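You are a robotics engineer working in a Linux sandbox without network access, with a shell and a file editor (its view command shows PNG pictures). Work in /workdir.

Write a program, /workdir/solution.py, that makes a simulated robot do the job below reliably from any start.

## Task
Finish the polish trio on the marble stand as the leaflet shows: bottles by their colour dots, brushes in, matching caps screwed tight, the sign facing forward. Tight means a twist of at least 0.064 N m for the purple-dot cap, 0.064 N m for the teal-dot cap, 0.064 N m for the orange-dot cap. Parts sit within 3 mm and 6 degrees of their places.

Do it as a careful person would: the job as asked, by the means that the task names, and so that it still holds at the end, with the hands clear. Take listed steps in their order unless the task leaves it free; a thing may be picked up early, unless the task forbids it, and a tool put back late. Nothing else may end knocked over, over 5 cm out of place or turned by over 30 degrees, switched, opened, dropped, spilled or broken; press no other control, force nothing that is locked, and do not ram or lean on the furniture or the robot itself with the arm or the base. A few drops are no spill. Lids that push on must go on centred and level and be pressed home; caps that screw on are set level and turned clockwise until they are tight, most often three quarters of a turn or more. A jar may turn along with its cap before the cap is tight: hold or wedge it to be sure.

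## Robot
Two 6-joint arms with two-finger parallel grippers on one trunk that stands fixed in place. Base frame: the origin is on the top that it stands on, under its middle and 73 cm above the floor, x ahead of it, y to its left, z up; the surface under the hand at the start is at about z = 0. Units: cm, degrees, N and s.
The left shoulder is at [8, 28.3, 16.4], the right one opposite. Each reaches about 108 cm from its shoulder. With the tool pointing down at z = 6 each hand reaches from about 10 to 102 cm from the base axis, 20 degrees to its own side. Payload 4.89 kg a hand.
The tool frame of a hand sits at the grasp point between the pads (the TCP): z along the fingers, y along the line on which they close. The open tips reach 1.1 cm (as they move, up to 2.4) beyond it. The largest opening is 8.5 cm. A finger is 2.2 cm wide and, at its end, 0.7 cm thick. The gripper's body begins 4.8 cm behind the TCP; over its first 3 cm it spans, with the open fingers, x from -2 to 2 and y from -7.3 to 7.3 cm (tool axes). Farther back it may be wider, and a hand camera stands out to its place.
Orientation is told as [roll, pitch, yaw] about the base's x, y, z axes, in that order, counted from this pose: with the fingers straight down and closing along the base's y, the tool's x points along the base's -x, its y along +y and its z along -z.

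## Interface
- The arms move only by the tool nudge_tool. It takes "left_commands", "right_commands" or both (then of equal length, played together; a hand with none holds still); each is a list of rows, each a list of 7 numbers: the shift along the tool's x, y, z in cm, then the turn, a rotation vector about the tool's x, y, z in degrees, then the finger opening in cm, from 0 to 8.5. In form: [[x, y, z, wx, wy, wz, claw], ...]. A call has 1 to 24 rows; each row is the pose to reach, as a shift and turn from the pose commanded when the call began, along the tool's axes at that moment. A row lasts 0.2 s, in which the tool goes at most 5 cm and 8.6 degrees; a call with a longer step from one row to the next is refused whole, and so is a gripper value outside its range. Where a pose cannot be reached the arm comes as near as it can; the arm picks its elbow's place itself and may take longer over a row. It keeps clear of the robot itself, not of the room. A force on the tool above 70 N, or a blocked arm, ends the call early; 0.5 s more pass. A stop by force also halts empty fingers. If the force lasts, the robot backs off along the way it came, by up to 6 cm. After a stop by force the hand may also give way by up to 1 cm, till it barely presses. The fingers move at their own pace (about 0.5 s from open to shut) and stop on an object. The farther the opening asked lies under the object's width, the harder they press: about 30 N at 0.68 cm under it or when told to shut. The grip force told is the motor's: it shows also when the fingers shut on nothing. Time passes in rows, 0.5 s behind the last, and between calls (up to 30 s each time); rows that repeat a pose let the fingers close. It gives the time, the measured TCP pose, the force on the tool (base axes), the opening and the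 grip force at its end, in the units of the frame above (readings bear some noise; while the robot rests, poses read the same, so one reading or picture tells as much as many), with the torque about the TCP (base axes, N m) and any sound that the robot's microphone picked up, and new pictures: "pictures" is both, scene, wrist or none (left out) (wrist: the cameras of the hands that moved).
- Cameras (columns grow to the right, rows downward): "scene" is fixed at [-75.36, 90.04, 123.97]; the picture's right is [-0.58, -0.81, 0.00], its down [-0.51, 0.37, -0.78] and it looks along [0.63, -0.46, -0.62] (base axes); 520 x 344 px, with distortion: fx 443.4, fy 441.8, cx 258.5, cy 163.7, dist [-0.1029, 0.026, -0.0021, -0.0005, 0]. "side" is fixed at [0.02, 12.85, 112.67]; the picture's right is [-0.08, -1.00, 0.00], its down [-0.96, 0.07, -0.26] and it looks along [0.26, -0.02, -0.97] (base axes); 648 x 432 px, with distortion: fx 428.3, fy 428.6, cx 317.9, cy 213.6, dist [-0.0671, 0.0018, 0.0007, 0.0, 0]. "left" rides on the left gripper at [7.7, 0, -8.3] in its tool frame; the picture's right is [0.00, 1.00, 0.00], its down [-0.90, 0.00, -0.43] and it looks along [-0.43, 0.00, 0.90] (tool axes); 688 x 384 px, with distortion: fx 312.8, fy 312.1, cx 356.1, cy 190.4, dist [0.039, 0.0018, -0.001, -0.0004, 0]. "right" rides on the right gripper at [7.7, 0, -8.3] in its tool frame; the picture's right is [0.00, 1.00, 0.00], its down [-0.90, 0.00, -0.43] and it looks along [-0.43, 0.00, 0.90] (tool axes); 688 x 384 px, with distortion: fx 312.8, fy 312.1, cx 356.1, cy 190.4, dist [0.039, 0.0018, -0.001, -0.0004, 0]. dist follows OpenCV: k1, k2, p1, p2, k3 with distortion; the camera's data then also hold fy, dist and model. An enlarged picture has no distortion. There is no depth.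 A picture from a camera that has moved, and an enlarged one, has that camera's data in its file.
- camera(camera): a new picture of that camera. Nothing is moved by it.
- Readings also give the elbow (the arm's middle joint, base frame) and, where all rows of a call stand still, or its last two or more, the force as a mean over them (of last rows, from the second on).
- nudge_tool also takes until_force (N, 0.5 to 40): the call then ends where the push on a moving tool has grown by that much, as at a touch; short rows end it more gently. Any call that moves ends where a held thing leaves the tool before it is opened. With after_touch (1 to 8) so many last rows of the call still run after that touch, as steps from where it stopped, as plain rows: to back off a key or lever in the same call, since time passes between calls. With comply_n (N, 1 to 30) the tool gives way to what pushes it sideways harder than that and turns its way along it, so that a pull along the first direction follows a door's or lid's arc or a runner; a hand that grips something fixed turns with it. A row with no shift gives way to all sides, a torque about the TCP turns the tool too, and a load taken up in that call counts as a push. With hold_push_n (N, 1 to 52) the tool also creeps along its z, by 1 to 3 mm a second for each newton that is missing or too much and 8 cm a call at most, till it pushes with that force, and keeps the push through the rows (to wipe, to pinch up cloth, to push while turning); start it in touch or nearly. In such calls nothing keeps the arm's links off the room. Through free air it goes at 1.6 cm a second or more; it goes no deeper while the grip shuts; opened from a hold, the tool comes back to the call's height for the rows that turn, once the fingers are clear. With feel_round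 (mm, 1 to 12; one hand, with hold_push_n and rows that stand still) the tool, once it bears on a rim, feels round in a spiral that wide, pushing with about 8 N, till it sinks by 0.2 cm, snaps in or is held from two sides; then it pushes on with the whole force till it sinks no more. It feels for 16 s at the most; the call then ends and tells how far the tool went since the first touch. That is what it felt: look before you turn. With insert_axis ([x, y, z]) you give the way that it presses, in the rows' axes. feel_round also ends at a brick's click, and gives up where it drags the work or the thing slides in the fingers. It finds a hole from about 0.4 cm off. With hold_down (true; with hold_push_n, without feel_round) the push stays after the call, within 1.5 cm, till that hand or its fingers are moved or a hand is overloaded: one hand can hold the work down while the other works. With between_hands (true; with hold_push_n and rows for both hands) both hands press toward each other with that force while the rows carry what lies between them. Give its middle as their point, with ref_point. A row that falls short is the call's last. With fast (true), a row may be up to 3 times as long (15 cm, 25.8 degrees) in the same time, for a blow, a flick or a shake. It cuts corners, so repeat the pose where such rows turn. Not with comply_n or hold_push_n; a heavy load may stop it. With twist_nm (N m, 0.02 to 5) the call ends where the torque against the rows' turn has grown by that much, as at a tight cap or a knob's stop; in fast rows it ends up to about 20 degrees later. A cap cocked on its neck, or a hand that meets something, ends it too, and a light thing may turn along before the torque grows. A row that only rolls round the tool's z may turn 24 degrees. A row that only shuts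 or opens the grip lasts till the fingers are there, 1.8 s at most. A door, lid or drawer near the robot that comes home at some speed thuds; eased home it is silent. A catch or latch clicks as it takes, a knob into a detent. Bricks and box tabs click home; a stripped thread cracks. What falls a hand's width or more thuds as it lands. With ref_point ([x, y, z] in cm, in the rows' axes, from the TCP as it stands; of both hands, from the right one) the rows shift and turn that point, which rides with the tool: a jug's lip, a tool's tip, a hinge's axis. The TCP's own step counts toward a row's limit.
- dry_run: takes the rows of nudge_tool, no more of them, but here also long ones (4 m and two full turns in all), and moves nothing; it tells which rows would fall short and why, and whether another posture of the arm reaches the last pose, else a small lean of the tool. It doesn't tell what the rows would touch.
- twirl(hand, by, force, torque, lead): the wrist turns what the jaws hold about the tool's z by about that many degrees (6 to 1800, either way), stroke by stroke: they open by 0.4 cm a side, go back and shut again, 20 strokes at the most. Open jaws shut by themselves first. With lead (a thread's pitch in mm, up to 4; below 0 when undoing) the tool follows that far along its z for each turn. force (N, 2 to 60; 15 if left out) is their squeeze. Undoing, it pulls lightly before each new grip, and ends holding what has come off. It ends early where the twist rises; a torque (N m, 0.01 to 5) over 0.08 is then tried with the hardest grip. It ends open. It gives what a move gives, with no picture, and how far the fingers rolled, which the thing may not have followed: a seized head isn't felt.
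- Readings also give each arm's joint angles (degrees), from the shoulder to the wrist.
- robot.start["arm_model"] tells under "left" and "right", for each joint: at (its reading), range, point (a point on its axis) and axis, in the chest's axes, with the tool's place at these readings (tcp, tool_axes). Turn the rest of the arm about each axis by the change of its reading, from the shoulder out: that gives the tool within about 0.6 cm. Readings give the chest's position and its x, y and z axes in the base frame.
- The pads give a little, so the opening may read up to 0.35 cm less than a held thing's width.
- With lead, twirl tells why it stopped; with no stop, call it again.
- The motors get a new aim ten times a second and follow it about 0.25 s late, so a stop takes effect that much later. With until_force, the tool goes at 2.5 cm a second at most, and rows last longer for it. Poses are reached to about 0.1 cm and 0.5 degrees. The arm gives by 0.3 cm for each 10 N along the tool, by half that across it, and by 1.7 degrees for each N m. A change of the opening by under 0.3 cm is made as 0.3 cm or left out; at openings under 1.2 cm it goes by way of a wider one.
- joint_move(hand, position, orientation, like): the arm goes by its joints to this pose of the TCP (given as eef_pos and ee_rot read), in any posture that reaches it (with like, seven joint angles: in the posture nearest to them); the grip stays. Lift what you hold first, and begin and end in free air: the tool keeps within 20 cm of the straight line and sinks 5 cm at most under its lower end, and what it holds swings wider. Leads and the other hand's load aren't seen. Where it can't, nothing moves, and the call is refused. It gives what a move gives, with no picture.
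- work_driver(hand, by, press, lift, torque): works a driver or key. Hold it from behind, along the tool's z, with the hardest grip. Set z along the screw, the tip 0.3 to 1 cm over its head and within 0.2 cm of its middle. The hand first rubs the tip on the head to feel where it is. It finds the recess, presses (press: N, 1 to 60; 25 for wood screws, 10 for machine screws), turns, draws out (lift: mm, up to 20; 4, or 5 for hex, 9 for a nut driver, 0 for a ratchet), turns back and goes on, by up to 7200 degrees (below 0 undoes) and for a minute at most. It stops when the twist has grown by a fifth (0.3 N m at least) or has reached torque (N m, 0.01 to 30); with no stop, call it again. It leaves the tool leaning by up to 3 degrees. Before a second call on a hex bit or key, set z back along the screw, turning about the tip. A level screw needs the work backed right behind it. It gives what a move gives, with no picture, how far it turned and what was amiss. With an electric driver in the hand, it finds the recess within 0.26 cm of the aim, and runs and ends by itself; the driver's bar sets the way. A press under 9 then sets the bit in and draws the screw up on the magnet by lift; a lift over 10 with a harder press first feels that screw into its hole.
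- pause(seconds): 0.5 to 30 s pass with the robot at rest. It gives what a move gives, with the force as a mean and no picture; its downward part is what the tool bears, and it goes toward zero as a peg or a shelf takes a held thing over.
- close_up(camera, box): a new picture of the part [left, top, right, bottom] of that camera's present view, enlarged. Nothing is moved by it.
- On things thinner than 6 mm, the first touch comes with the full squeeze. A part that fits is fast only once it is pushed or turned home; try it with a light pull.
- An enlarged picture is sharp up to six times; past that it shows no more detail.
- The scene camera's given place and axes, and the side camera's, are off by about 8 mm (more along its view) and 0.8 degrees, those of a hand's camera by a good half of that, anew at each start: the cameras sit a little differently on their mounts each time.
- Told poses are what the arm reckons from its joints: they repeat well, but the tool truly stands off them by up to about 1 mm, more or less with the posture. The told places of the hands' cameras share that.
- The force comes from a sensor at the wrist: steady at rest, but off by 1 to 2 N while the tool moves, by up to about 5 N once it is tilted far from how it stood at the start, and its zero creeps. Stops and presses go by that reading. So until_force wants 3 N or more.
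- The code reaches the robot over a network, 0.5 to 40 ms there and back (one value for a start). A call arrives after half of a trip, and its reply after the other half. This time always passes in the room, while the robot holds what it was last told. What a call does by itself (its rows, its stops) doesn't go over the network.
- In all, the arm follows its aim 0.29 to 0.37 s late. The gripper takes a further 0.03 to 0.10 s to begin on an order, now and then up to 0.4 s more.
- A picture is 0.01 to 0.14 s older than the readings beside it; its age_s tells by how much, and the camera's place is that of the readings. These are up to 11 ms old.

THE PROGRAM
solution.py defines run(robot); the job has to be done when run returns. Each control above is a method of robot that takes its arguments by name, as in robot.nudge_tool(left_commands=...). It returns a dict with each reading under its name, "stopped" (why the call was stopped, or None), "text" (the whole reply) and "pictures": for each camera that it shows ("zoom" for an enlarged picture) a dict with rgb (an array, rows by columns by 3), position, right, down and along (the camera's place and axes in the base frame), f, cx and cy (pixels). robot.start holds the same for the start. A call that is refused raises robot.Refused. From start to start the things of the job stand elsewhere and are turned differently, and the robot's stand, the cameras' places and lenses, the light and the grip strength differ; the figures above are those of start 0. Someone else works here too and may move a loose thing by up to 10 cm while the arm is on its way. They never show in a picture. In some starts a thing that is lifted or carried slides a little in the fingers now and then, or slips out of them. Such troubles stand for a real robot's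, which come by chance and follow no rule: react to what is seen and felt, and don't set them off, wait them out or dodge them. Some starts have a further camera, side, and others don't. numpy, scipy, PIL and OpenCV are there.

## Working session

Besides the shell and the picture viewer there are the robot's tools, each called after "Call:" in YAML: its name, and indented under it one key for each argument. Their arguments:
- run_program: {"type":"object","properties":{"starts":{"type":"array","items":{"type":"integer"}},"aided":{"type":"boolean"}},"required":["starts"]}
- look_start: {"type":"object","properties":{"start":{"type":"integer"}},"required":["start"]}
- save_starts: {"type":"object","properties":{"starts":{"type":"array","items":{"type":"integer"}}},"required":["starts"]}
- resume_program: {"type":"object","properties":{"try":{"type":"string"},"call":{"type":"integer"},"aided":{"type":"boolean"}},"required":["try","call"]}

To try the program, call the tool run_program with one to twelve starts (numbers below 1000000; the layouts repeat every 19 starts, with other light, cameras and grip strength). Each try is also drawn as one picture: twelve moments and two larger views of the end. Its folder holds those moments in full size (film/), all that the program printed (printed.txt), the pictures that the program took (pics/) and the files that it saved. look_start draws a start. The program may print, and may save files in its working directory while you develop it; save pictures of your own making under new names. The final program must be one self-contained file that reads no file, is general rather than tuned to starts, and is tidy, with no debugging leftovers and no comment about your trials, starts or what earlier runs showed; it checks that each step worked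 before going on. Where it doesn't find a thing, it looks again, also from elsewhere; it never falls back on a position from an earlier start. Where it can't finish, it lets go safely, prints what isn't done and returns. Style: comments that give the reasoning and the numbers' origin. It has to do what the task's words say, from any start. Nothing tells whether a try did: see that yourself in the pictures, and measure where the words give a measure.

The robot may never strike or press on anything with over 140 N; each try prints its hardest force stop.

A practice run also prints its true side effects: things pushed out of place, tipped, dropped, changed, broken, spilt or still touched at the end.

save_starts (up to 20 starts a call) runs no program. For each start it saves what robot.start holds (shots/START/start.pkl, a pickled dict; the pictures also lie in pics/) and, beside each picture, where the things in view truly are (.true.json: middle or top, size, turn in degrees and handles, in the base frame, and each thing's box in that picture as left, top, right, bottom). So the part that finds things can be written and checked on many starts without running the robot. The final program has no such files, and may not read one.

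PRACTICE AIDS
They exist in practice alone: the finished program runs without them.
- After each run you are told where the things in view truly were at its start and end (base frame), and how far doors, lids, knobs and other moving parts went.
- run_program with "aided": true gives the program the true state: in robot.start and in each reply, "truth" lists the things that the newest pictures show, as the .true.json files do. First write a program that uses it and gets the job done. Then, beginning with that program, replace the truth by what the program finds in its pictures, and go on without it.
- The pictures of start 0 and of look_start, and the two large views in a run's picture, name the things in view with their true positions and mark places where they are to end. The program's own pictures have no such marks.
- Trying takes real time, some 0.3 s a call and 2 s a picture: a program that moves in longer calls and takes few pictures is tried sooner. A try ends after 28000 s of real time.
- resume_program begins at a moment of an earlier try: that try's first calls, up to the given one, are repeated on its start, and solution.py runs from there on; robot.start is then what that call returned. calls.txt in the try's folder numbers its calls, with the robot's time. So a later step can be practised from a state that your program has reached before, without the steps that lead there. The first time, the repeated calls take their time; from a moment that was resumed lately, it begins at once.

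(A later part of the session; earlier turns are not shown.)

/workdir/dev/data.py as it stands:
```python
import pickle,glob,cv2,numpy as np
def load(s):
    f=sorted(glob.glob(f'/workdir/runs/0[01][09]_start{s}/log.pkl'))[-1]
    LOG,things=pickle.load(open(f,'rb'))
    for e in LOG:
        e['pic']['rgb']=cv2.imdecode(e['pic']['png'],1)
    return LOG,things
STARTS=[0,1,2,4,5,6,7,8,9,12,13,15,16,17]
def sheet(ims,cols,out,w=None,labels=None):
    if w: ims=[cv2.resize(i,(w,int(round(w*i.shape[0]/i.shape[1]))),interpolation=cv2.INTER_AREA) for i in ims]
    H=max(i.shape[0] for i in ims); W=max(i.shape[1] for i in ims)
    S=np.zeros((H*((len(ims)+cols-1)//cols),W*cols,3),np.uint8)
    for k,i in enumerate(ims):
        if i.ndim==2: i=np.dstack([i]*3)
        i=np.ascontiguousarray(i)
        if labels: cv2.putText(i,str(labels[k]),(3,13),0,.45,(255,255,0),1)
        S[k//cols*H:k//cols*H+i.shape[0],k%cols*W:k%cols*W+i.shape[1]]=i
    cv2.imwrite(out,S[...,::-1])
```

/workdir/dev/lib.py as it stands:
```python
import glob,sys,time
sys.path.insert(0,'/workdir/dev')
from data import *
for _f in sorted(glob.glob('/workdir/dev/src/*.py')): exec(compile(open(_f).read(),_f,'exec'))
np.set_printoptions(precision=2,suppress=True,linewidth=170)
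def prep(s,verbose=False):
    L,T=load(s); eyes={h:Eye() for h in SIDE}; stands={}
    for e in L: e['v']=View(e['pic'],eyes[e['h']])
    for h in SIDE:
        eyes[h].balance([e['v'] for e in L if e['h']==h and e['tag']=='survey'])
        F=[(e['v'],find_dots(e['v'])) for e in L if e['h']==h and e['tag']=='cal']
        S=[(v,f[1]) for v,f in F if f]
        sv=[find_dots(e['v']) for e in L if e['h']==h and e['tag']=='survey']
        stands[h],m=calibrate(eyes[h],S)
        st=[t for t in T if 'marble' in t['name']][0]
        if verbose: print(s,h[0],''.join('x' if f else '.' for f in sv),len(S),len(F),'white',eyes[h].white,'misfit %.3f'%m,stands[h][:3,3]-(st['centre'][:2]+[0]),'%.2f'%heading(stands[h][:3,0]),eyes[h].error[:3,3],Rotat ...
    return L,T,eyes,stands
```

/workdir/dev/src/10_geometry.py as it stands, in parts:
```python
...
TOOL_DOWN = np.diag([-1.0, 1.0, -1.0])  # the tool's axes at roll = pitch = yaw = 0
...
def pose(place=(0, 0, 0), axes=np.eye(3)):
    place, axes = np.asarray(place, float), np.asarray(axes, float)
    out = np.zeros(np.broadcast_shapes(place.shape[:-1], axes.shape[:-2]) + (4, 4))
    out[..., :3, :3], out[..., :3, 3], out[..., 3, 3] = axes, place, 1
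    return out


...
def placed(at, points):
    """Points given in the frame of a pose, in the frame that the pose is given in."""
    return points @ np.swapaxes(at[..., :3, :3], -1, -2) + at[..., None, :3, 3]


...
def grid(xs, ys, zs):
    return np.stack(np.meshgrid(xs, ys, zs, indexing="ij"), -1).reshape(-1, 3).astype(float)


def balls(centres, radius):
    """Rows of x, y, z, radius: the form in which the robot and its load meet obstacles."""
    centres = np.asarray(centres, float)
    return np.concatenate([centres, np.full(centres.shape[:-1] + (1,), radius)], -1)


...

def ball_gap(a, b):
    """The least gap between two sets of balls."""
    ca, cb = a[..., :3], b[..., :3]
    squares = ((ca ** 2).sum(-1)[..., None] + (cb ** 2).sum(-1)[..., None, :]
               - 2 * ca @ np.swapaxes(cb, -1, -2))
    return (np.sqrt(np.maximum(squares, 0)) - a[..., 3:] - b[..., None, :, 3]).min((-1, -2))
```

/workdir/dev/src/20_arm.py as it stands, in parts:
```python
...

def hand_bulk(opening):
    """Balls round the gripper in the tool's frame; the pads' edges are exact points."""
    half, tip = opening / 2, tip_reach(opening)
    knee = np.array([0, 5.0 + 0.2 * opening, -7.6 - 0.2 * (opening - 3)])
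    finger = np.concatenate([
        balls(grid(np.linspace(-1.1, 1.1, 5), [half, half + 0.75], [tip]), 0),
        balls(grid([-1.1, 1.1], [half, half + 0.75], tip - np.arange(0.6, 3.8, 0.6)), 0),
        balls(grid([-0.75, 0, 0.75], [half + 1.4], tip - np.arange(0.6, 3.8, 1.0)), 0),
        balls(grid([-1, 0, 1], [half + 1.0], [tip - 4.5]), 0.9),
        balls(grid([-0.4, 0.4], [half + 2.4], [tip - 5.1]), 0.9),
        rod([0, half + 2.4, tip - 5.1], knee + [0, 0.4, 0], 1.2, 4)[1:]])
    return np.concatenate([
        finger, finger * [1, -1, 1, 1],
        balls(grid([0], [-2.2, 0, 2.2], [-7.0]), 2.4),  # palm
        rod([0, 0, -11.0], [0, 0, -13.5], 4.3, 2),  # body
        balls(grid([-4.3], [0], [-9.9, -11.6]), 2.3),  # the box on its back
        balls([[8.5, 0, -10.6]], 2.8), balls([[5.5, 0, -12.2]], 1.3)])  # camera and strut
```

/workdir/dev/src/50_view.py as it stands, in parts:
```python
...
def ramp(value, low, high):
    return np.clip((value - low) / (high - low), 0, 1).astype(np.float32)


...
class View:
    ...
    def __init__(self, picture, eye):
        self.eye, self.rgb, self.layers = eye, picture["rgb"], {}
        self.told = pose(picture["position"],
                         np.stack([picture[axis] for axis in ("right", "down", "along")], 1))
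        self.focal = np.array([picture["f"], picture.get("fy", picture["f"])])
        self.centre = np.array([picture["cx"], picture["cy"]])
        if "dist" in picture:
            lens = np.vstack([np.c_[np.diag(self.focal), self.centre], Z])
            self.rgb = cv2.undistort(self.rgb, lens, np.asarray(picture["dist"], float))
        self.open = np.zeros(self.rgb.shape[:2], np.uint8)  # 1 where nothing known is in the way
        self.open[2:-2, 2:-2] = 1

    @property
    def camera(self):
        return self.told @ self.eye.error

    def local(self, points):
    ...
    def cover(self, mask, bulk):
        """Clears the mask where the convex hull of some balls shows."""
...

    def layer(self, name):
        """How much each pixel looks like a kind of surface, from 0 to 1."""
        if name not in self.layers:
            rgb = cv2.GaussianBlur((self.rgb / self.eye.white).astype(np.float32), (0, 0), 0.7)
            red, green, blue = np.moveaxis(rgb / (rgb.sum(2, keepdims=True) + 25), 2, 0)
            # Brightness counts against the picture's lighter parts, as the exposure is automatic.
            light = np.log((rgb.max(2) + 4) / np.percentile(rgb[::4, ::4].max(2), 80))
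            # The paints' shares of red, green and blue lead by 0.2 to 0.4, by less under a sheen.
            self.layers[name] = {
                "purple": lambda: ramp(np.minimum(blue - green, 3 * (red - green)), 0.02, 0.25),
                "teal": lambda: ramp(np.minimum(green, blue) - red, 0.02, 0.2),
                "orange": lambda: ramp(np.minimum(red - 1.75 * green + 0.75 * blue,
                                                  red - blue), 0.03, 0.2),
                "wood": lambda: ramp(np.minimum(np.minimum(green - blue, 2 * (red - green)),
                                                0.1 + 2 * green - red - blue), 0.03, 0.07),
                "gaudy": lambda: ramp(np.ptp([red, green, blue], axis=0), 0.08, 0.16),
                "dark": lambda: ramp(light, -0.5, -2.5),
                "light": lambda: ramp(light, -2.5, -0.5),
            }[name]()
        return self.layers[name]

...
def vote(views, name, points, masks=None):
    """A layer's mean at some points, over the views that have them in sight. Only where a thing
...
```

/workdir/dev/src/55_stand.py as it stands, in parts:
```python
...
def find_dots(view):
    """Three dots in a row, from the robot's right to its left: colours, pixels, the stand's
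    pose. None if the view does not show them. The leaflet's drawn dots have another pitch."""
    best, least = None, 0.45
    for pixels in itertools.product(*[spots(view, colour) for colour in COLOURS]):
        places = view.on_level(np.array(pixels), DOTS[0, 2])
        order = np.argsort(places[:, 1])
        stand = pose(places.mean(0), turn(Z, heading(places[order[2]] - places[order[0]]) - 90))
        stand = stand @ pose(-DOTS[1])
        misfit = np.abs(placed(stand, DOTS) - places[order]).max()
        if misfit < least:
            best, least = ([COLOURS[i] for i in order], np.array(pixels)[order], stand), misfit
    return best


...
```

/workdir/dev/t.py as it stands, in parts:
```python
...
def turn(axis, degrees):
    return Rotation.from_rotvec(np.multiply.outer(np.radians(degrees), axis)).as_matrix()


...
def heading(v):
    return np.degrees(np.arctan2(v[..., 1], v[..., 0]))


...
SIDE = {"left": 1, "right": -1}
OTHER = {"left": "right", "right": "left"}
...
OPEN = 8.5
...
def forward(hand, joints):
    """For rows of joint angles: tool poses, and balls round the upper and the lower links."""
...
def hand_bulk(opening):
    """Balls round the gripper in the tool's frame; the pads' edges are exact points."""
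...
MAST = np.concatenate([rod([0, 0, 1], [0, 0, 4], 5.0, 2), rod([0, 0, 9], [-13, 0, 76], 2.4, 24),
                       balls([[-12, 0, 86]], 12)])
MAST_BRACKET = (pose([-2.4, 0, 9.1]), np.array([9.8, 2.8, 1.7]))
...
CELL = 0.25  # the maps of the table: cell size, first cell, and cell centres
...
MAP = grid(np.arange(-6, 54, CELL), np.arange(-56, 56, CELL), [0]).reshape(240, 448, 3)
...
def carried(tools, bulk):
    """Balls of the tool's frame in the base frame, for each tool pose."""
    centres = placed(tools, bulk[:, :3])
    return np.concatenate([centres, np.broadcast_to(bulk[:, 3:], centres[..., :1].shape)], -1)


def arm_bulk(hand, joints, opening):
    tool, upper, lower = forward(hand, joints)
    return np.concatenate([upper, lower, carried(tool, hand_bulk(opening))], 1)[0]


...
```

View /workdir/dev/a.png

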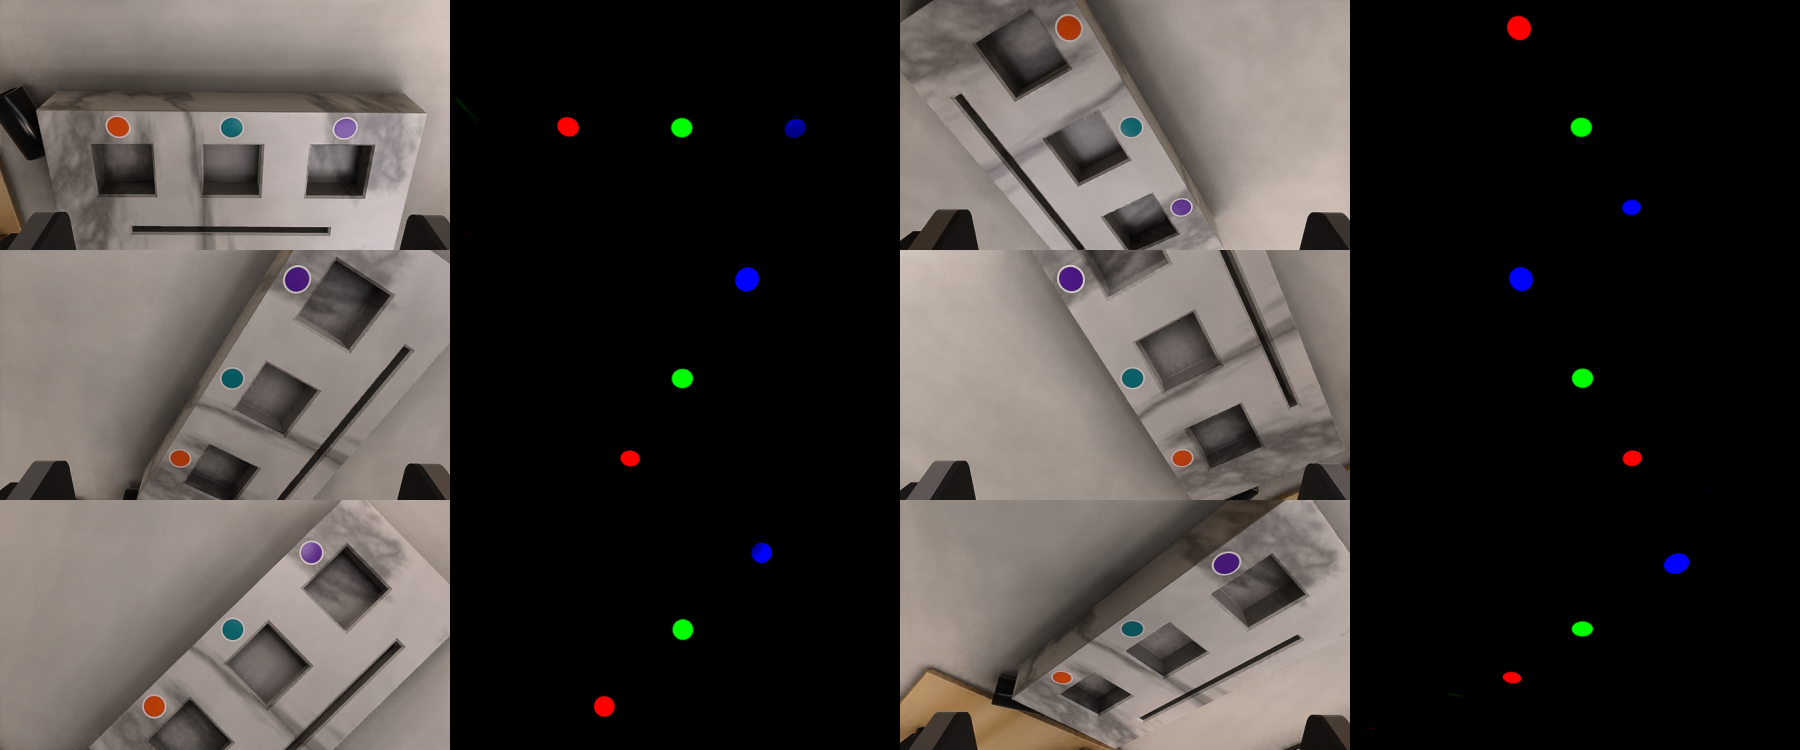

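```bash
cd /workdir && python3 - <<'E'
import re
p='dev/src/55_stand.py'; s=open(p).read()
s=s.replace("    best, least = None, 0.45\n","    best, least = None, 0.8  # a camera 2 cm off along its view scales the row by a tenth\n")
open(p,'w').write(s)
p='dev/src/50_view.py'; s=open(p).read()
s=s.replace('''    def layer(self, name):''','''    def cover_robot(self, tool, opening, links):
        """The robot's black fingers and feet must not pass for caps."""
        fingers = carried(tool, hand_bulk(opening)[:2 * FINGER_BALLS])
        fingers[:, 3] += 0.12
        for finger in fingers.reshape(2, -1, 4):
            self.cover(self.open, finger[:PAD_BALLS + 3])
            self.cover(self.open, finger[PAD_BALLS:])
        for ball in np.concatenate([links, MAST]):
            self.cover(self.open, ball[None])
        self.cover(self.open, corners(*MAST_BRACKET))

    def layer(self, name):''')
open(p,'w').write(s)
p='dev/src/10_geometry.py'; s=open(p).read()
s=s.replace('''def ball_gap(a, b):''','''def corners(at, half, radius=0.0):
    return balls(placed(at, grid(*[[-1, 1]] * 3) * half), radius)


def ball_gap(a, b):''')
open(p,'w').write(s)
E
cat >> dev/lib.py <<'E'
def mask_all(L):
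    for e in L:
        st=e['state']; h=e['h']
        J={k:np.delete(st[k+'_joint angles'],2) for k in SIDE}
        tool=pose(st[h+'_eef_pos'],Rotation.from_euler('xyz',st[h+'_ee_rot'],degrees=True).as_matrix()@TOOL_DOWN)
        links=np.concatenate([forward(h,J[h])[1][0],arm_bulk(OTHER[h],J[OTHER[h]],OPEN)])
        e['tool']=tool; e['v'].cover_robot(tool,st[h+'_width'],links)
E
python3 - <<'E'
exec(open('dev/lib.py').read())
b=hand_bulk(8.5); print(len(b)); print(b[:52])
E
```

```text
117
[[-1.1   4.25  1.12  0.  ]
 [-1.1   5.    1.12  0.  ]
 [-0.55  4.25  1.12  0.  ]
 [-0.55  5.    1.12  0.  ]
 [ 0.    4.25  1.12  0.  ]
 [ 0.    5.    1.12  0.  ]
 [ 0.55  4.25  1.12  0.  ]
 [ 0.55  5.    1.12  0.  ]
 [ 1.1   4.25  1.12  0.  ]
 [ 1.1   5.    1.12  0.  ]
 [-1.1   4.25  0.52  0.  ]
 [-1.1   4.25 -0.08  0.  ]
 [-1.1   4.25 -0.68  0.  ]
 [-1.1   4.25 -1.28  0.  ]
 [-1.1   4.25 -1.88  0.  ]
 [-1.1   4.25 -2.48  0.  ]
 [-1.1   5.    0.52  0.  ]
 [-1.1   5.   -0.08  0.  ]
 [-1.1   5.   -0.68  0.  ]
 [-1.1   5.   -1.28  0.  ]
 [-1.1   5.   -1.88  0.  ]
 [-1.1   5.   -2.48  0.  ]
 [ 1.1   4.25  0.52  0.  ]
 [ 1.1   4.25 -0.08  0.  ]
 [ 1.1   4.25 -0.68  0.  ]
 [ 1.1   4.25 -1.28  0.  ]
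 [ 1.1   4.25 -1.88  0.  ]
 [ 1.1   4.25 -2.48  0.  ]
 [ 1.1   5.    0.52  0.  ]
 [ 1.1   5.   -0.08  0.  ]
 [ 1.1   5.   -0.68  0.  ]
 [ 1.1   5.   -1.28  0.  ]
 [ 1.1   5.   -1.88  0.  ]
 [ 1.1   5.   -2.48  0.  ]
 [-0.75  5.65  0.52  0.  ]
 [-0.75  5.65 -0.48  0.  ]
 [-0.75  5.65 -1.48  0.  ]
 [-0.75  5.65 -2.48  0.  ]
 [ 0.    5.65  0.52  0.  ]
 [ 0.    5.65 -0.48  0.  ]
 [ 0.    5.65 -1.48  0.  ]
 [ 0.    5.65 -2.48  0.  ]
 [ 0.75  5.65  0.52  0.  ]
 [ 0.75  5.65 -0.48  0.  ]
 [ 0.75  5.65 -1.48  0.  ]
 [ 0.75  5.65 -2.48  0.  ]
 [-1.    5.25 -3.38  0.9 ]
 [ 0.    5.25 -3.38  0.9 ]
 [ 1.    5.25 -3.38  0.9 ]
 [-0.4   6.65 -3.98  0.9 ]
 [ 0.4   6.65 -3.98  0.9 ]
 [ 0.    6.8  -5.55  1.2 ]]
```

```bash
cd /workdir && python3 - <<'E'
p='dev/src/20_arm.py'; s=open(p).read()
s=s.replace('''def hand_bulk(opening):
    """Balls round the gripper in the tool's frame; the pads' edges are exact points."""
''','''def finger_bulk(opening):
    """Balls round each finger in the tool's frame; the pads' edges are exact points."""
''').replace('''    return np.concatenate([
        finger, finger * [1, -1, 1, 1],
''','''    return finger, finger * [1, -1, 1, 1]


def hand_bulk(opening):
    return np.concatenate([
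        *finger_bulk(opening),
''')
open(p,'w').write(s)
p='dev/src/50_view.py'; s=open(p).read()
s=s.replace('''        fingers = carried(tool, hand_bulk(opening)[:2 * FINGER_BALLS])
        fingers[:, 3] += 0.12
        for finger in fingers.reshape(2, -1, 4):
            self.cover(self.open, finger[:PAD_BALLS + 3])
            self.cover(self.open, finger[PAD_BALLS:])
''','''        for finger in finger_bulk(opening):
            self.cover(self.open, carried(tool, finger + [0, 0, 0, 0.15]))
''')
open(p,'w').write(s)
E
python3 - <<'E'
exec(open('dev/lib.py').read())
ims=[]
for s in [0,7,9,13,16]:
    L,T,eyes,stands=prep(s); t=time.time(); mask_all([e for e in L if e['tag']=='survey']); print(time.time()-t)
    V=[e['v'] for e in L if e['tag']=='survey']
    if s==9: sheet([v.rgb//2+(v.rgb//2)*v.open[...,None] for v in V[:4]],2,'dev/b.png')
    t=time.time()
    col=np.dstack([vote(V,c,MAP+Z*2.3) for c in ('orange','teal','purple')])
    oth=np.dstack([vote(V,'dark',MAP+Z*1.3),vote(V,'wood',MAP+Z*.6),vote(V,'gaudy',MAP+Z*1.75)])
    print(time.time()-t)
    ims+=[(x[::-1,::-1]*255).astype(np.uint8) for x in (col,oth)]
sheet(ims,2,'dev/a.png',w=700)
E
```

```text
0.04157686233520508
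0.8561491966247559
0.04202866554260254
0.8093390464782715
0.038666486740112305
0.8066685199737549
0.04109907150268555
0.8180663585662842
0.04141044616699219
0.8530638217926025
```

View /workdir/dev/a.png

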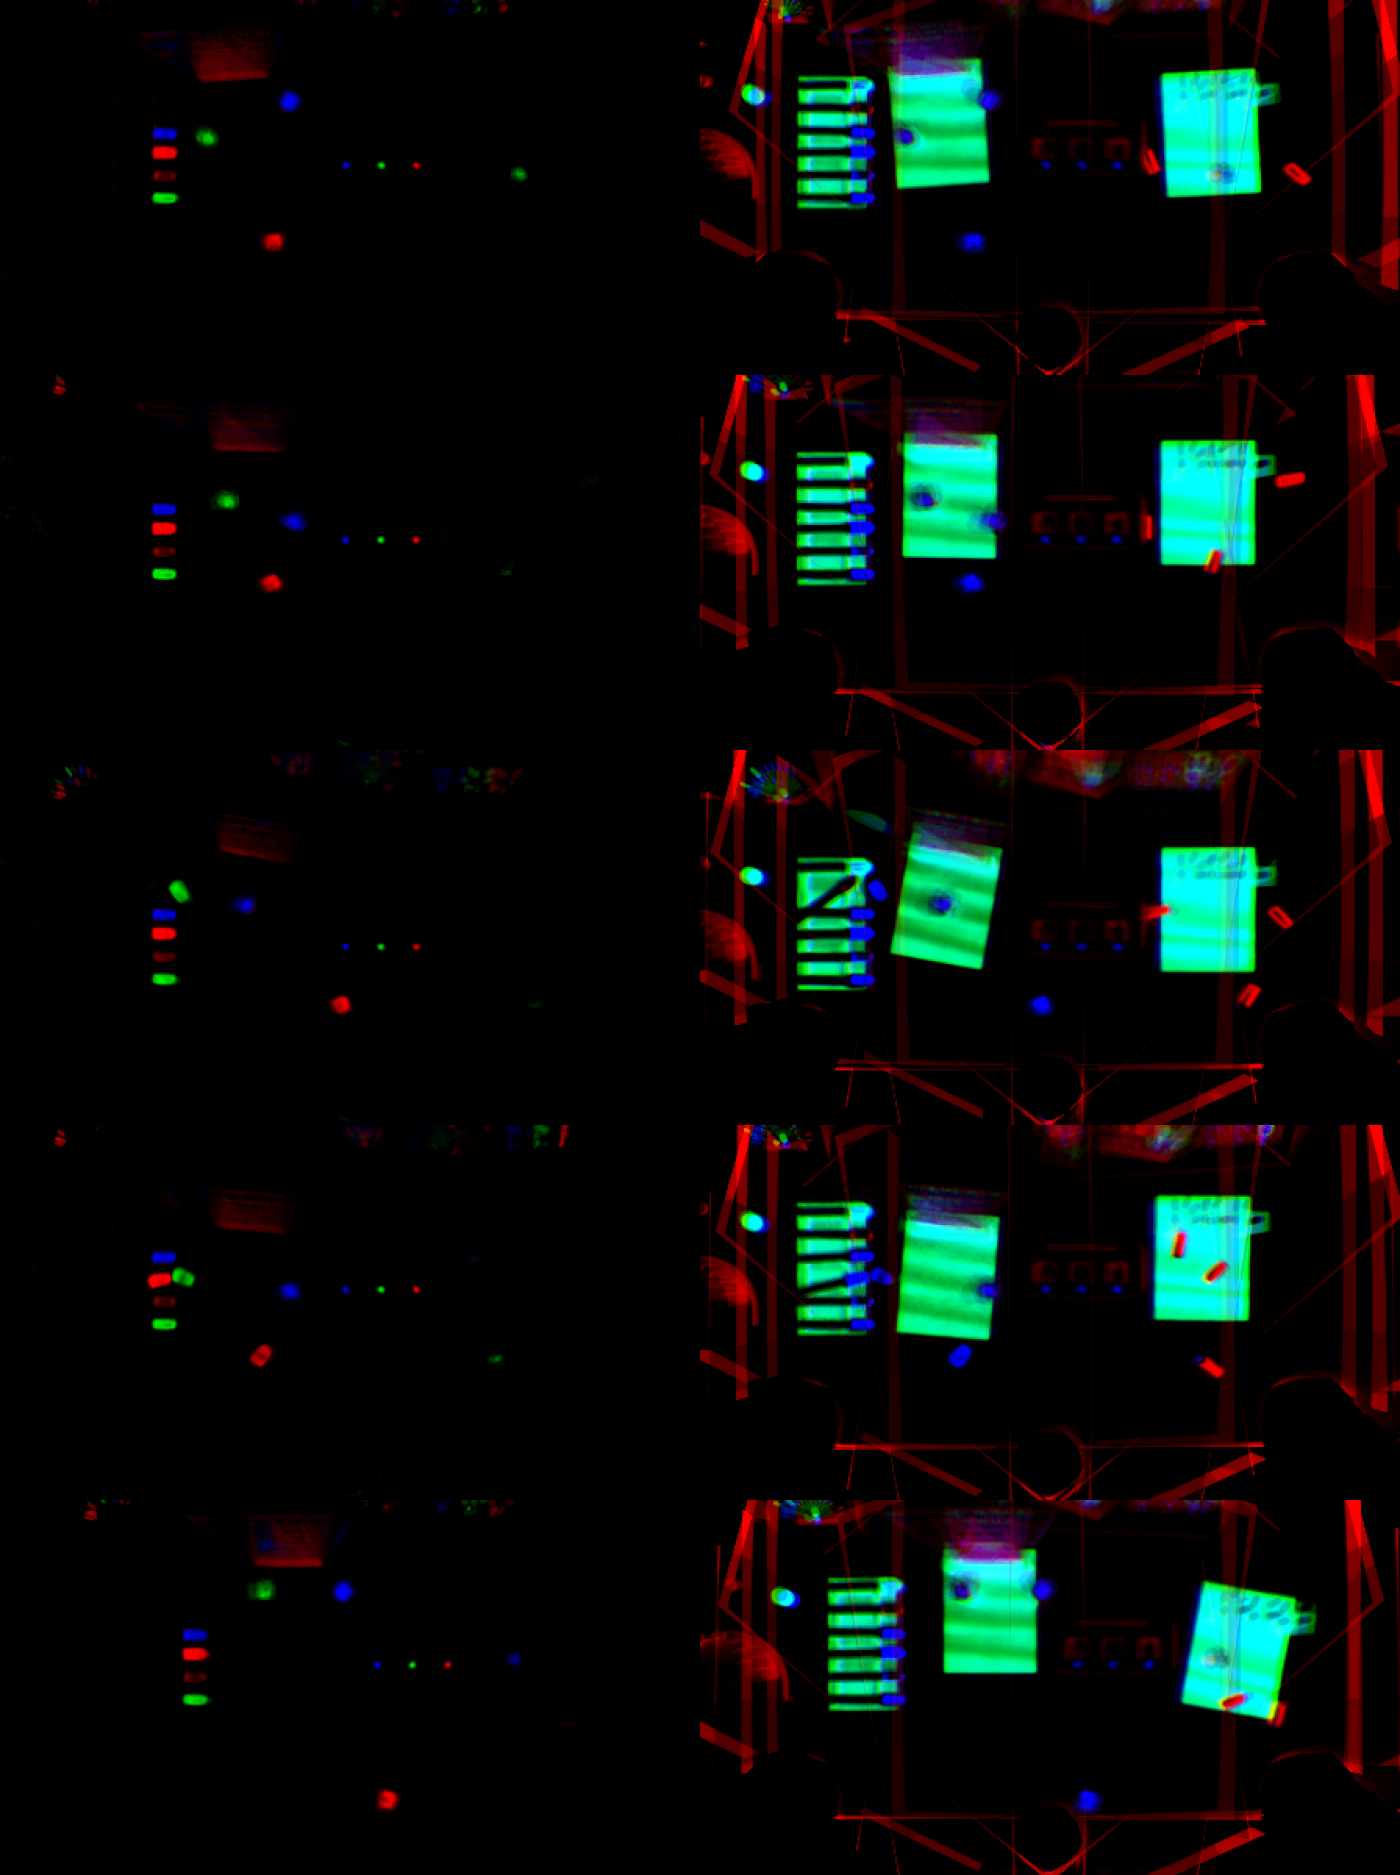

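View /workdir/dev/b.png

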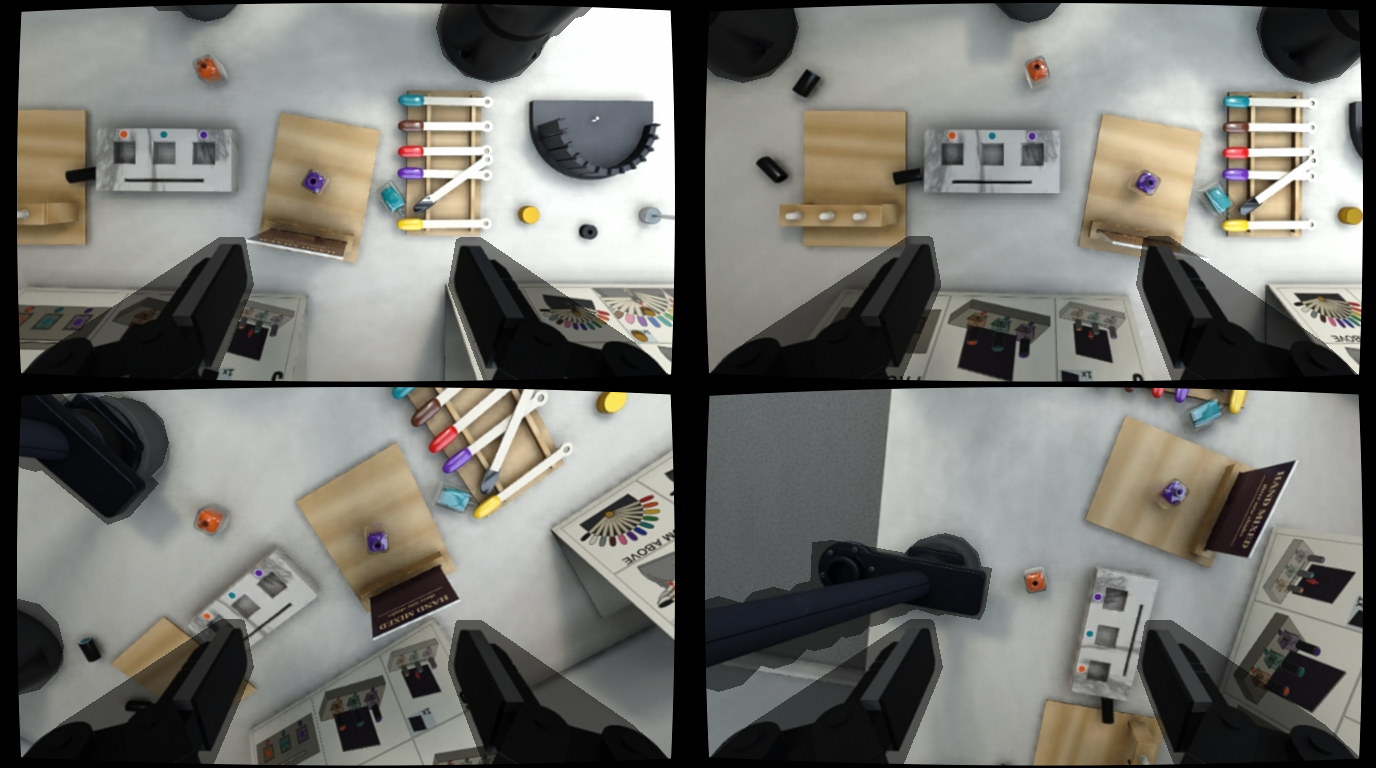

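```bash
cd /workdir && python3 - <<'E'
p='dev/src/50_view.py'; s=open(p).read()
s=s.replace('''        if "dist" in picture:
            lens = np.vstack([np.c_[np.diag(self.focal), self.centre], Z])
            self.rgb = cv2.undistort(self.rgb, lens, np.asarray(picture["dist"], float))
        self.open = np.zeros(self.rgb.shape[:2], np.uint8)  # 1 where nothing known is in the way
        self.open[2:-2, 2:-2] = 1
''','''        self.open = np.zeros(self.rgb.shape[:2], np.uint8)  # 1 where nothing known is in the way
        self.open[4:-4, 4:-4] = 1
        if "dist" in picture:
            lens = np.vstack([np.c_[np.diag(self.focal), self.centre], Z])
            self.rgb, self.open = (cv2.undistort(image, lens, np.asarray(picture["dist"], float))
                                   for image in (self.rgb, self.open))
''')
open(p,'w').write(s)
E
cat > dev/src/60_survey.py <<'E'
# ---------------------------------------------------------------------------------------------
# The table as a whole, from wide views: the boards, and likely places of the parts.
# ---------------------------------------------------------------------------------------------
def find_boards(views):
    """Poses of the two wooden boards: rectangles of wood with no wood round them."""
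    wood = vote(views, "wood", MAP + Z * 2 * BOARD_HALF[2])
    offsets = grid(*[np.arange(-56, 57) * CELL] * 2, [0]).reshape(113, 113, 3)
    yaws, scores = np.arange(-90, 90, 1.5), []
    for yaw in yaws:
        beyond = (np.abs(offsets @ turn(Z, yaw)) - BOARD_HALF)[..., :2].max(-1)
        inside = ramp(-beyond, -CELL / 2, CELL / 2)
        border = ramp(-beyond, -1 - CELL / 2, -1 + CELL / 2) - inside
        scores.append(cv2.filter2D(wood, -1, inside / inside.sum() - border / border.sum(),
                                   borderType=cv2.BORDER_CONSTANT))
    best, which = np.max(scores, 0), np.argmax(scores, 0)
    boards = []
    for _ in range(2):
        cell = np.unravel_index(best.argmax(), best.shape)
        if best[cell] > 0.55:
            boards.append(pose(MAP[cell], turn(Z, yaws[which[cell]])))
            best[np.linalg.norm(MAP - MAP[cell], axis=-1) < 2 * BOARD_HALF[1] - 1] = 0
    return boards


def rack_evidence(views, board):
    """Three white plugs with wood between them, at the end of the board that x points to."""
    row = grid([RACK_X], np.arange(-2, 3) * RACK_PITCH / 2, [6.7])
    shifts = grid(*[np.arange(-0.6, 0.7, 0.2)] * 2, [0])
    wood = vote(views, "wood", placed(board, row + shifts[:, None]))
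    return (wood[:, 1::2].mean(1) - wood[:, ::2].mean(1)).max()


def sign_evidence(views, sign):
    """The dark print, in the views that look at the front of a sign with this pose."""
    front = [view for view in views if (view.camera[:3, 3] - sign[:3, 3]) @ sign[:3, 0] < -5]
    face = placed(sign, grid([0], np.arange(-5, 6), np.arange(3, 11.5)))
    return np.mean(vote(front, "dark", face))


E
python3 - <<'E'
exec(open('dev/lib.py').read())
for s in STARTS:
    L,T,eyes,stands=prep(s); mask_all([e for e in L if e['tag']=='survey'])
    V=[e['v'] for e in L if e['tag']=='survey']; t=time.time()
    B=find_boards(V); t=time.time()-t
    out=[]
    for b in B:
        tr=min([x for x in T if 'board' in x['name'] or 'rack' in x['name']],key=lambda x:np.linalg.norm(b[:2,3]-x['centre'][:2]))
        ends=[b,b@pose(axes=turn(Z,180))]
        out.append(f"{tr['name'][:6]} {b[:2,3]-tr['centre'][:2]} {heading(b[:3,0])-tr['yaw']-90:4.1f} rack {np.array([rack_evidence(V,e) for e in ends])} sign {np.array([sign_evidence(V,e@pose([HOLDER_X,0,.6],turn(Z,a))) for e in ends for a in (0,180)])}")
    print(s,'%.1f'%t,*sorted(out))
E
```

```text
0 1.0 bottle [-0.1  -0.15] -0.5 rack [0.15 0.22] sign [0.3 0.  0.  0. ] brush  [-0.4 -0.1]  0.0 rack [1.   0.25] sign [0.   0.   0.03 0.01]
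1 0.9 bottle [ 0.   -0.05]  0.5 rack [0.11 0.1 ] sign [0.18 0.   0.   0.  ] brush  [0. 0.]  0.0 rack [1.  0.2] sign [0. 0. 0. 0.]
2 0.9 bottle [-0.1 -0.1] -0.5 rack [0.05 0.38] sign [0.31 0.   0.   0.  ] brush  [ 0.   -0.05]  0.5 rack [1.  0.2] sign [0.   0.   0.02 0.01]
4 0.9 bottle [-0.2   0.05] -0.5 rack [0.05 0.14] sign [0.34 0.   0.   0.  ] brush  [-0.1  0. ] -1.0 rack [1.   0.21] sign [0.01 0.   0.   0.  ]
5 0.9 bottle [-0.1 -0.1]  1.0 rack [0.16 0.2 ] sign [0.23 0.   0.   0.01] brush  [0.1 0.1]  0.0 rack [1.   0.16] sign [0.   0.   0.1  0.01]
6 0.8 bottle [-0.3  -0.15]  0.5 rack [0.16 0.21] sign [0.18 0.   0.   0.  ] brush  [-0.15  0.2 ]  0.0 rack [1.   0.29] sign [0.   0.   0.02 0.01]
7 0.9 bottle [-0.2  0.1] -0.5 rack [0.03 0.16] sign [0.33 0.   0.   0.  ] brush  [0. 0.]  0.0 rack [1.  0.2] sign [0. 0. 0. 0.]
8 1.0 bottle [-0.3 -0.1]  0.0 rack [0.14 0.13] sign [0.19 0.   0.   0.  ] brush  [-0.15  0.  ]  1.0 rack [1.   0.21] sign [0.   0.   0.07 0.  ]
9 0.9 bottle [-0.05  0.  ] -0.5 rack [0.16 0.11] sign [0.24 0.   0.   0.  ] brush  [-0.25  0.  ]  0.0 rack [1.  0.2] sign [0.01 0.   0.   0.  ]
12 0.9 bottle [-0.05 -0.15] -0.5 rack [0.05 0.11] sign [0.22 0.   0.   0.  ] brush  [-0.1 -0.1] -1.0 rack [1.   0.25] sign [0. 0. 0. 0.]
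13 0.9 bottle [-0.25 -0.05]  0.5 rack [0.15 0.14] sign [0.23 0.   0.   0.  ] brush  [0. 0.] -0.5 rack [1.   0.24] sign [0.   0.   0.   0.01]
15 0.9 bottle [-0.25 -0.1 ] -0.5 rack [0.2  0.06] sign [0.22 0.   0.01 0.01] brush  [0.05 0.15]  1.0 rack [1.   0.17] sign [0.   0.   0.   0.04]
16 0.9 bottle [-0.2  0. ]  0.0 rack [0.14 0.13] sign [0.4 0.  0.  0. ] brush  [-0.05  0.15]  0.5 rack [1.   0.25] sign [0.   0.   0.12 0.01]
17 0.9 bottle [-0.15 -0.05] -0.5 rack [0.14 0.14] sign [0.27 0.   0.   0.  ] brush  [-0.25  0.3 ] -0.5 rack [1.   0.23] sign [0.   0.   0.08 0.  ]
```

```bash
cd /workdir && python3 - <<'E'
exec(open('dev/lib.py').read())
xs=np.arange(-1.6,1.61,.025); zs=np.arange(0,5.6,.025)
A=grid(xs,[0],zs).reshape(len(xs),len(zs),3); D=A@turn(Z,45).T
Hs=[grid(xs,xs,[z]).reshape(len(xs),len(xs),3) for z in (1.2,2,3,3.5,3.8)]
acc=[[] for _ in range(7)]
for s in STARTS:
    L,T,eyes,stands=prep(s)
    for e in L:
        if e['tag'][0]=='bottle' and e['tag'][1]['tilt']==0:
            t=e['tag'][1]; at=pose(t['centre'][:2]+[t['foot_top_z'][0]],turn(Z,t['yaw'])); v=e['v']
            c=max(COLOURS,key=lambda c:vote([v],c,np.array([t['centre']])+grid([-.5,.5],[-.5,.5],[0])).mean())
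            if vote([v,v],c,np.array([t['centre']])+grid([-.5,.5],[-.5,.5],[0])).mean()<.3: continue
            for k in range(4):
                a=at@pose(axes=turn(Z,90*k))
                for i,P in enumerate([A,D]+Hs): acc[i].append((vote([v,v],c,P@a[:3,:3].T+a[:3,3])*255).astype(np.uint8))
print(len(acc[0]))
ims=[]
for a in acc:
    m=np.percentile(np.array(a),12,axis=0).astype(np.uint8).T[::-1]
    m=cv2.resize(m,None,fx=2,fy=2); m=np.dstack([m]*3)
    m[m.shape[0]-1::-40,:,0]=120; m[:,8::40,0]=120
    ims.append(m)
sheet(ims,7,'dev/a.png')
E
```

```text
504
```

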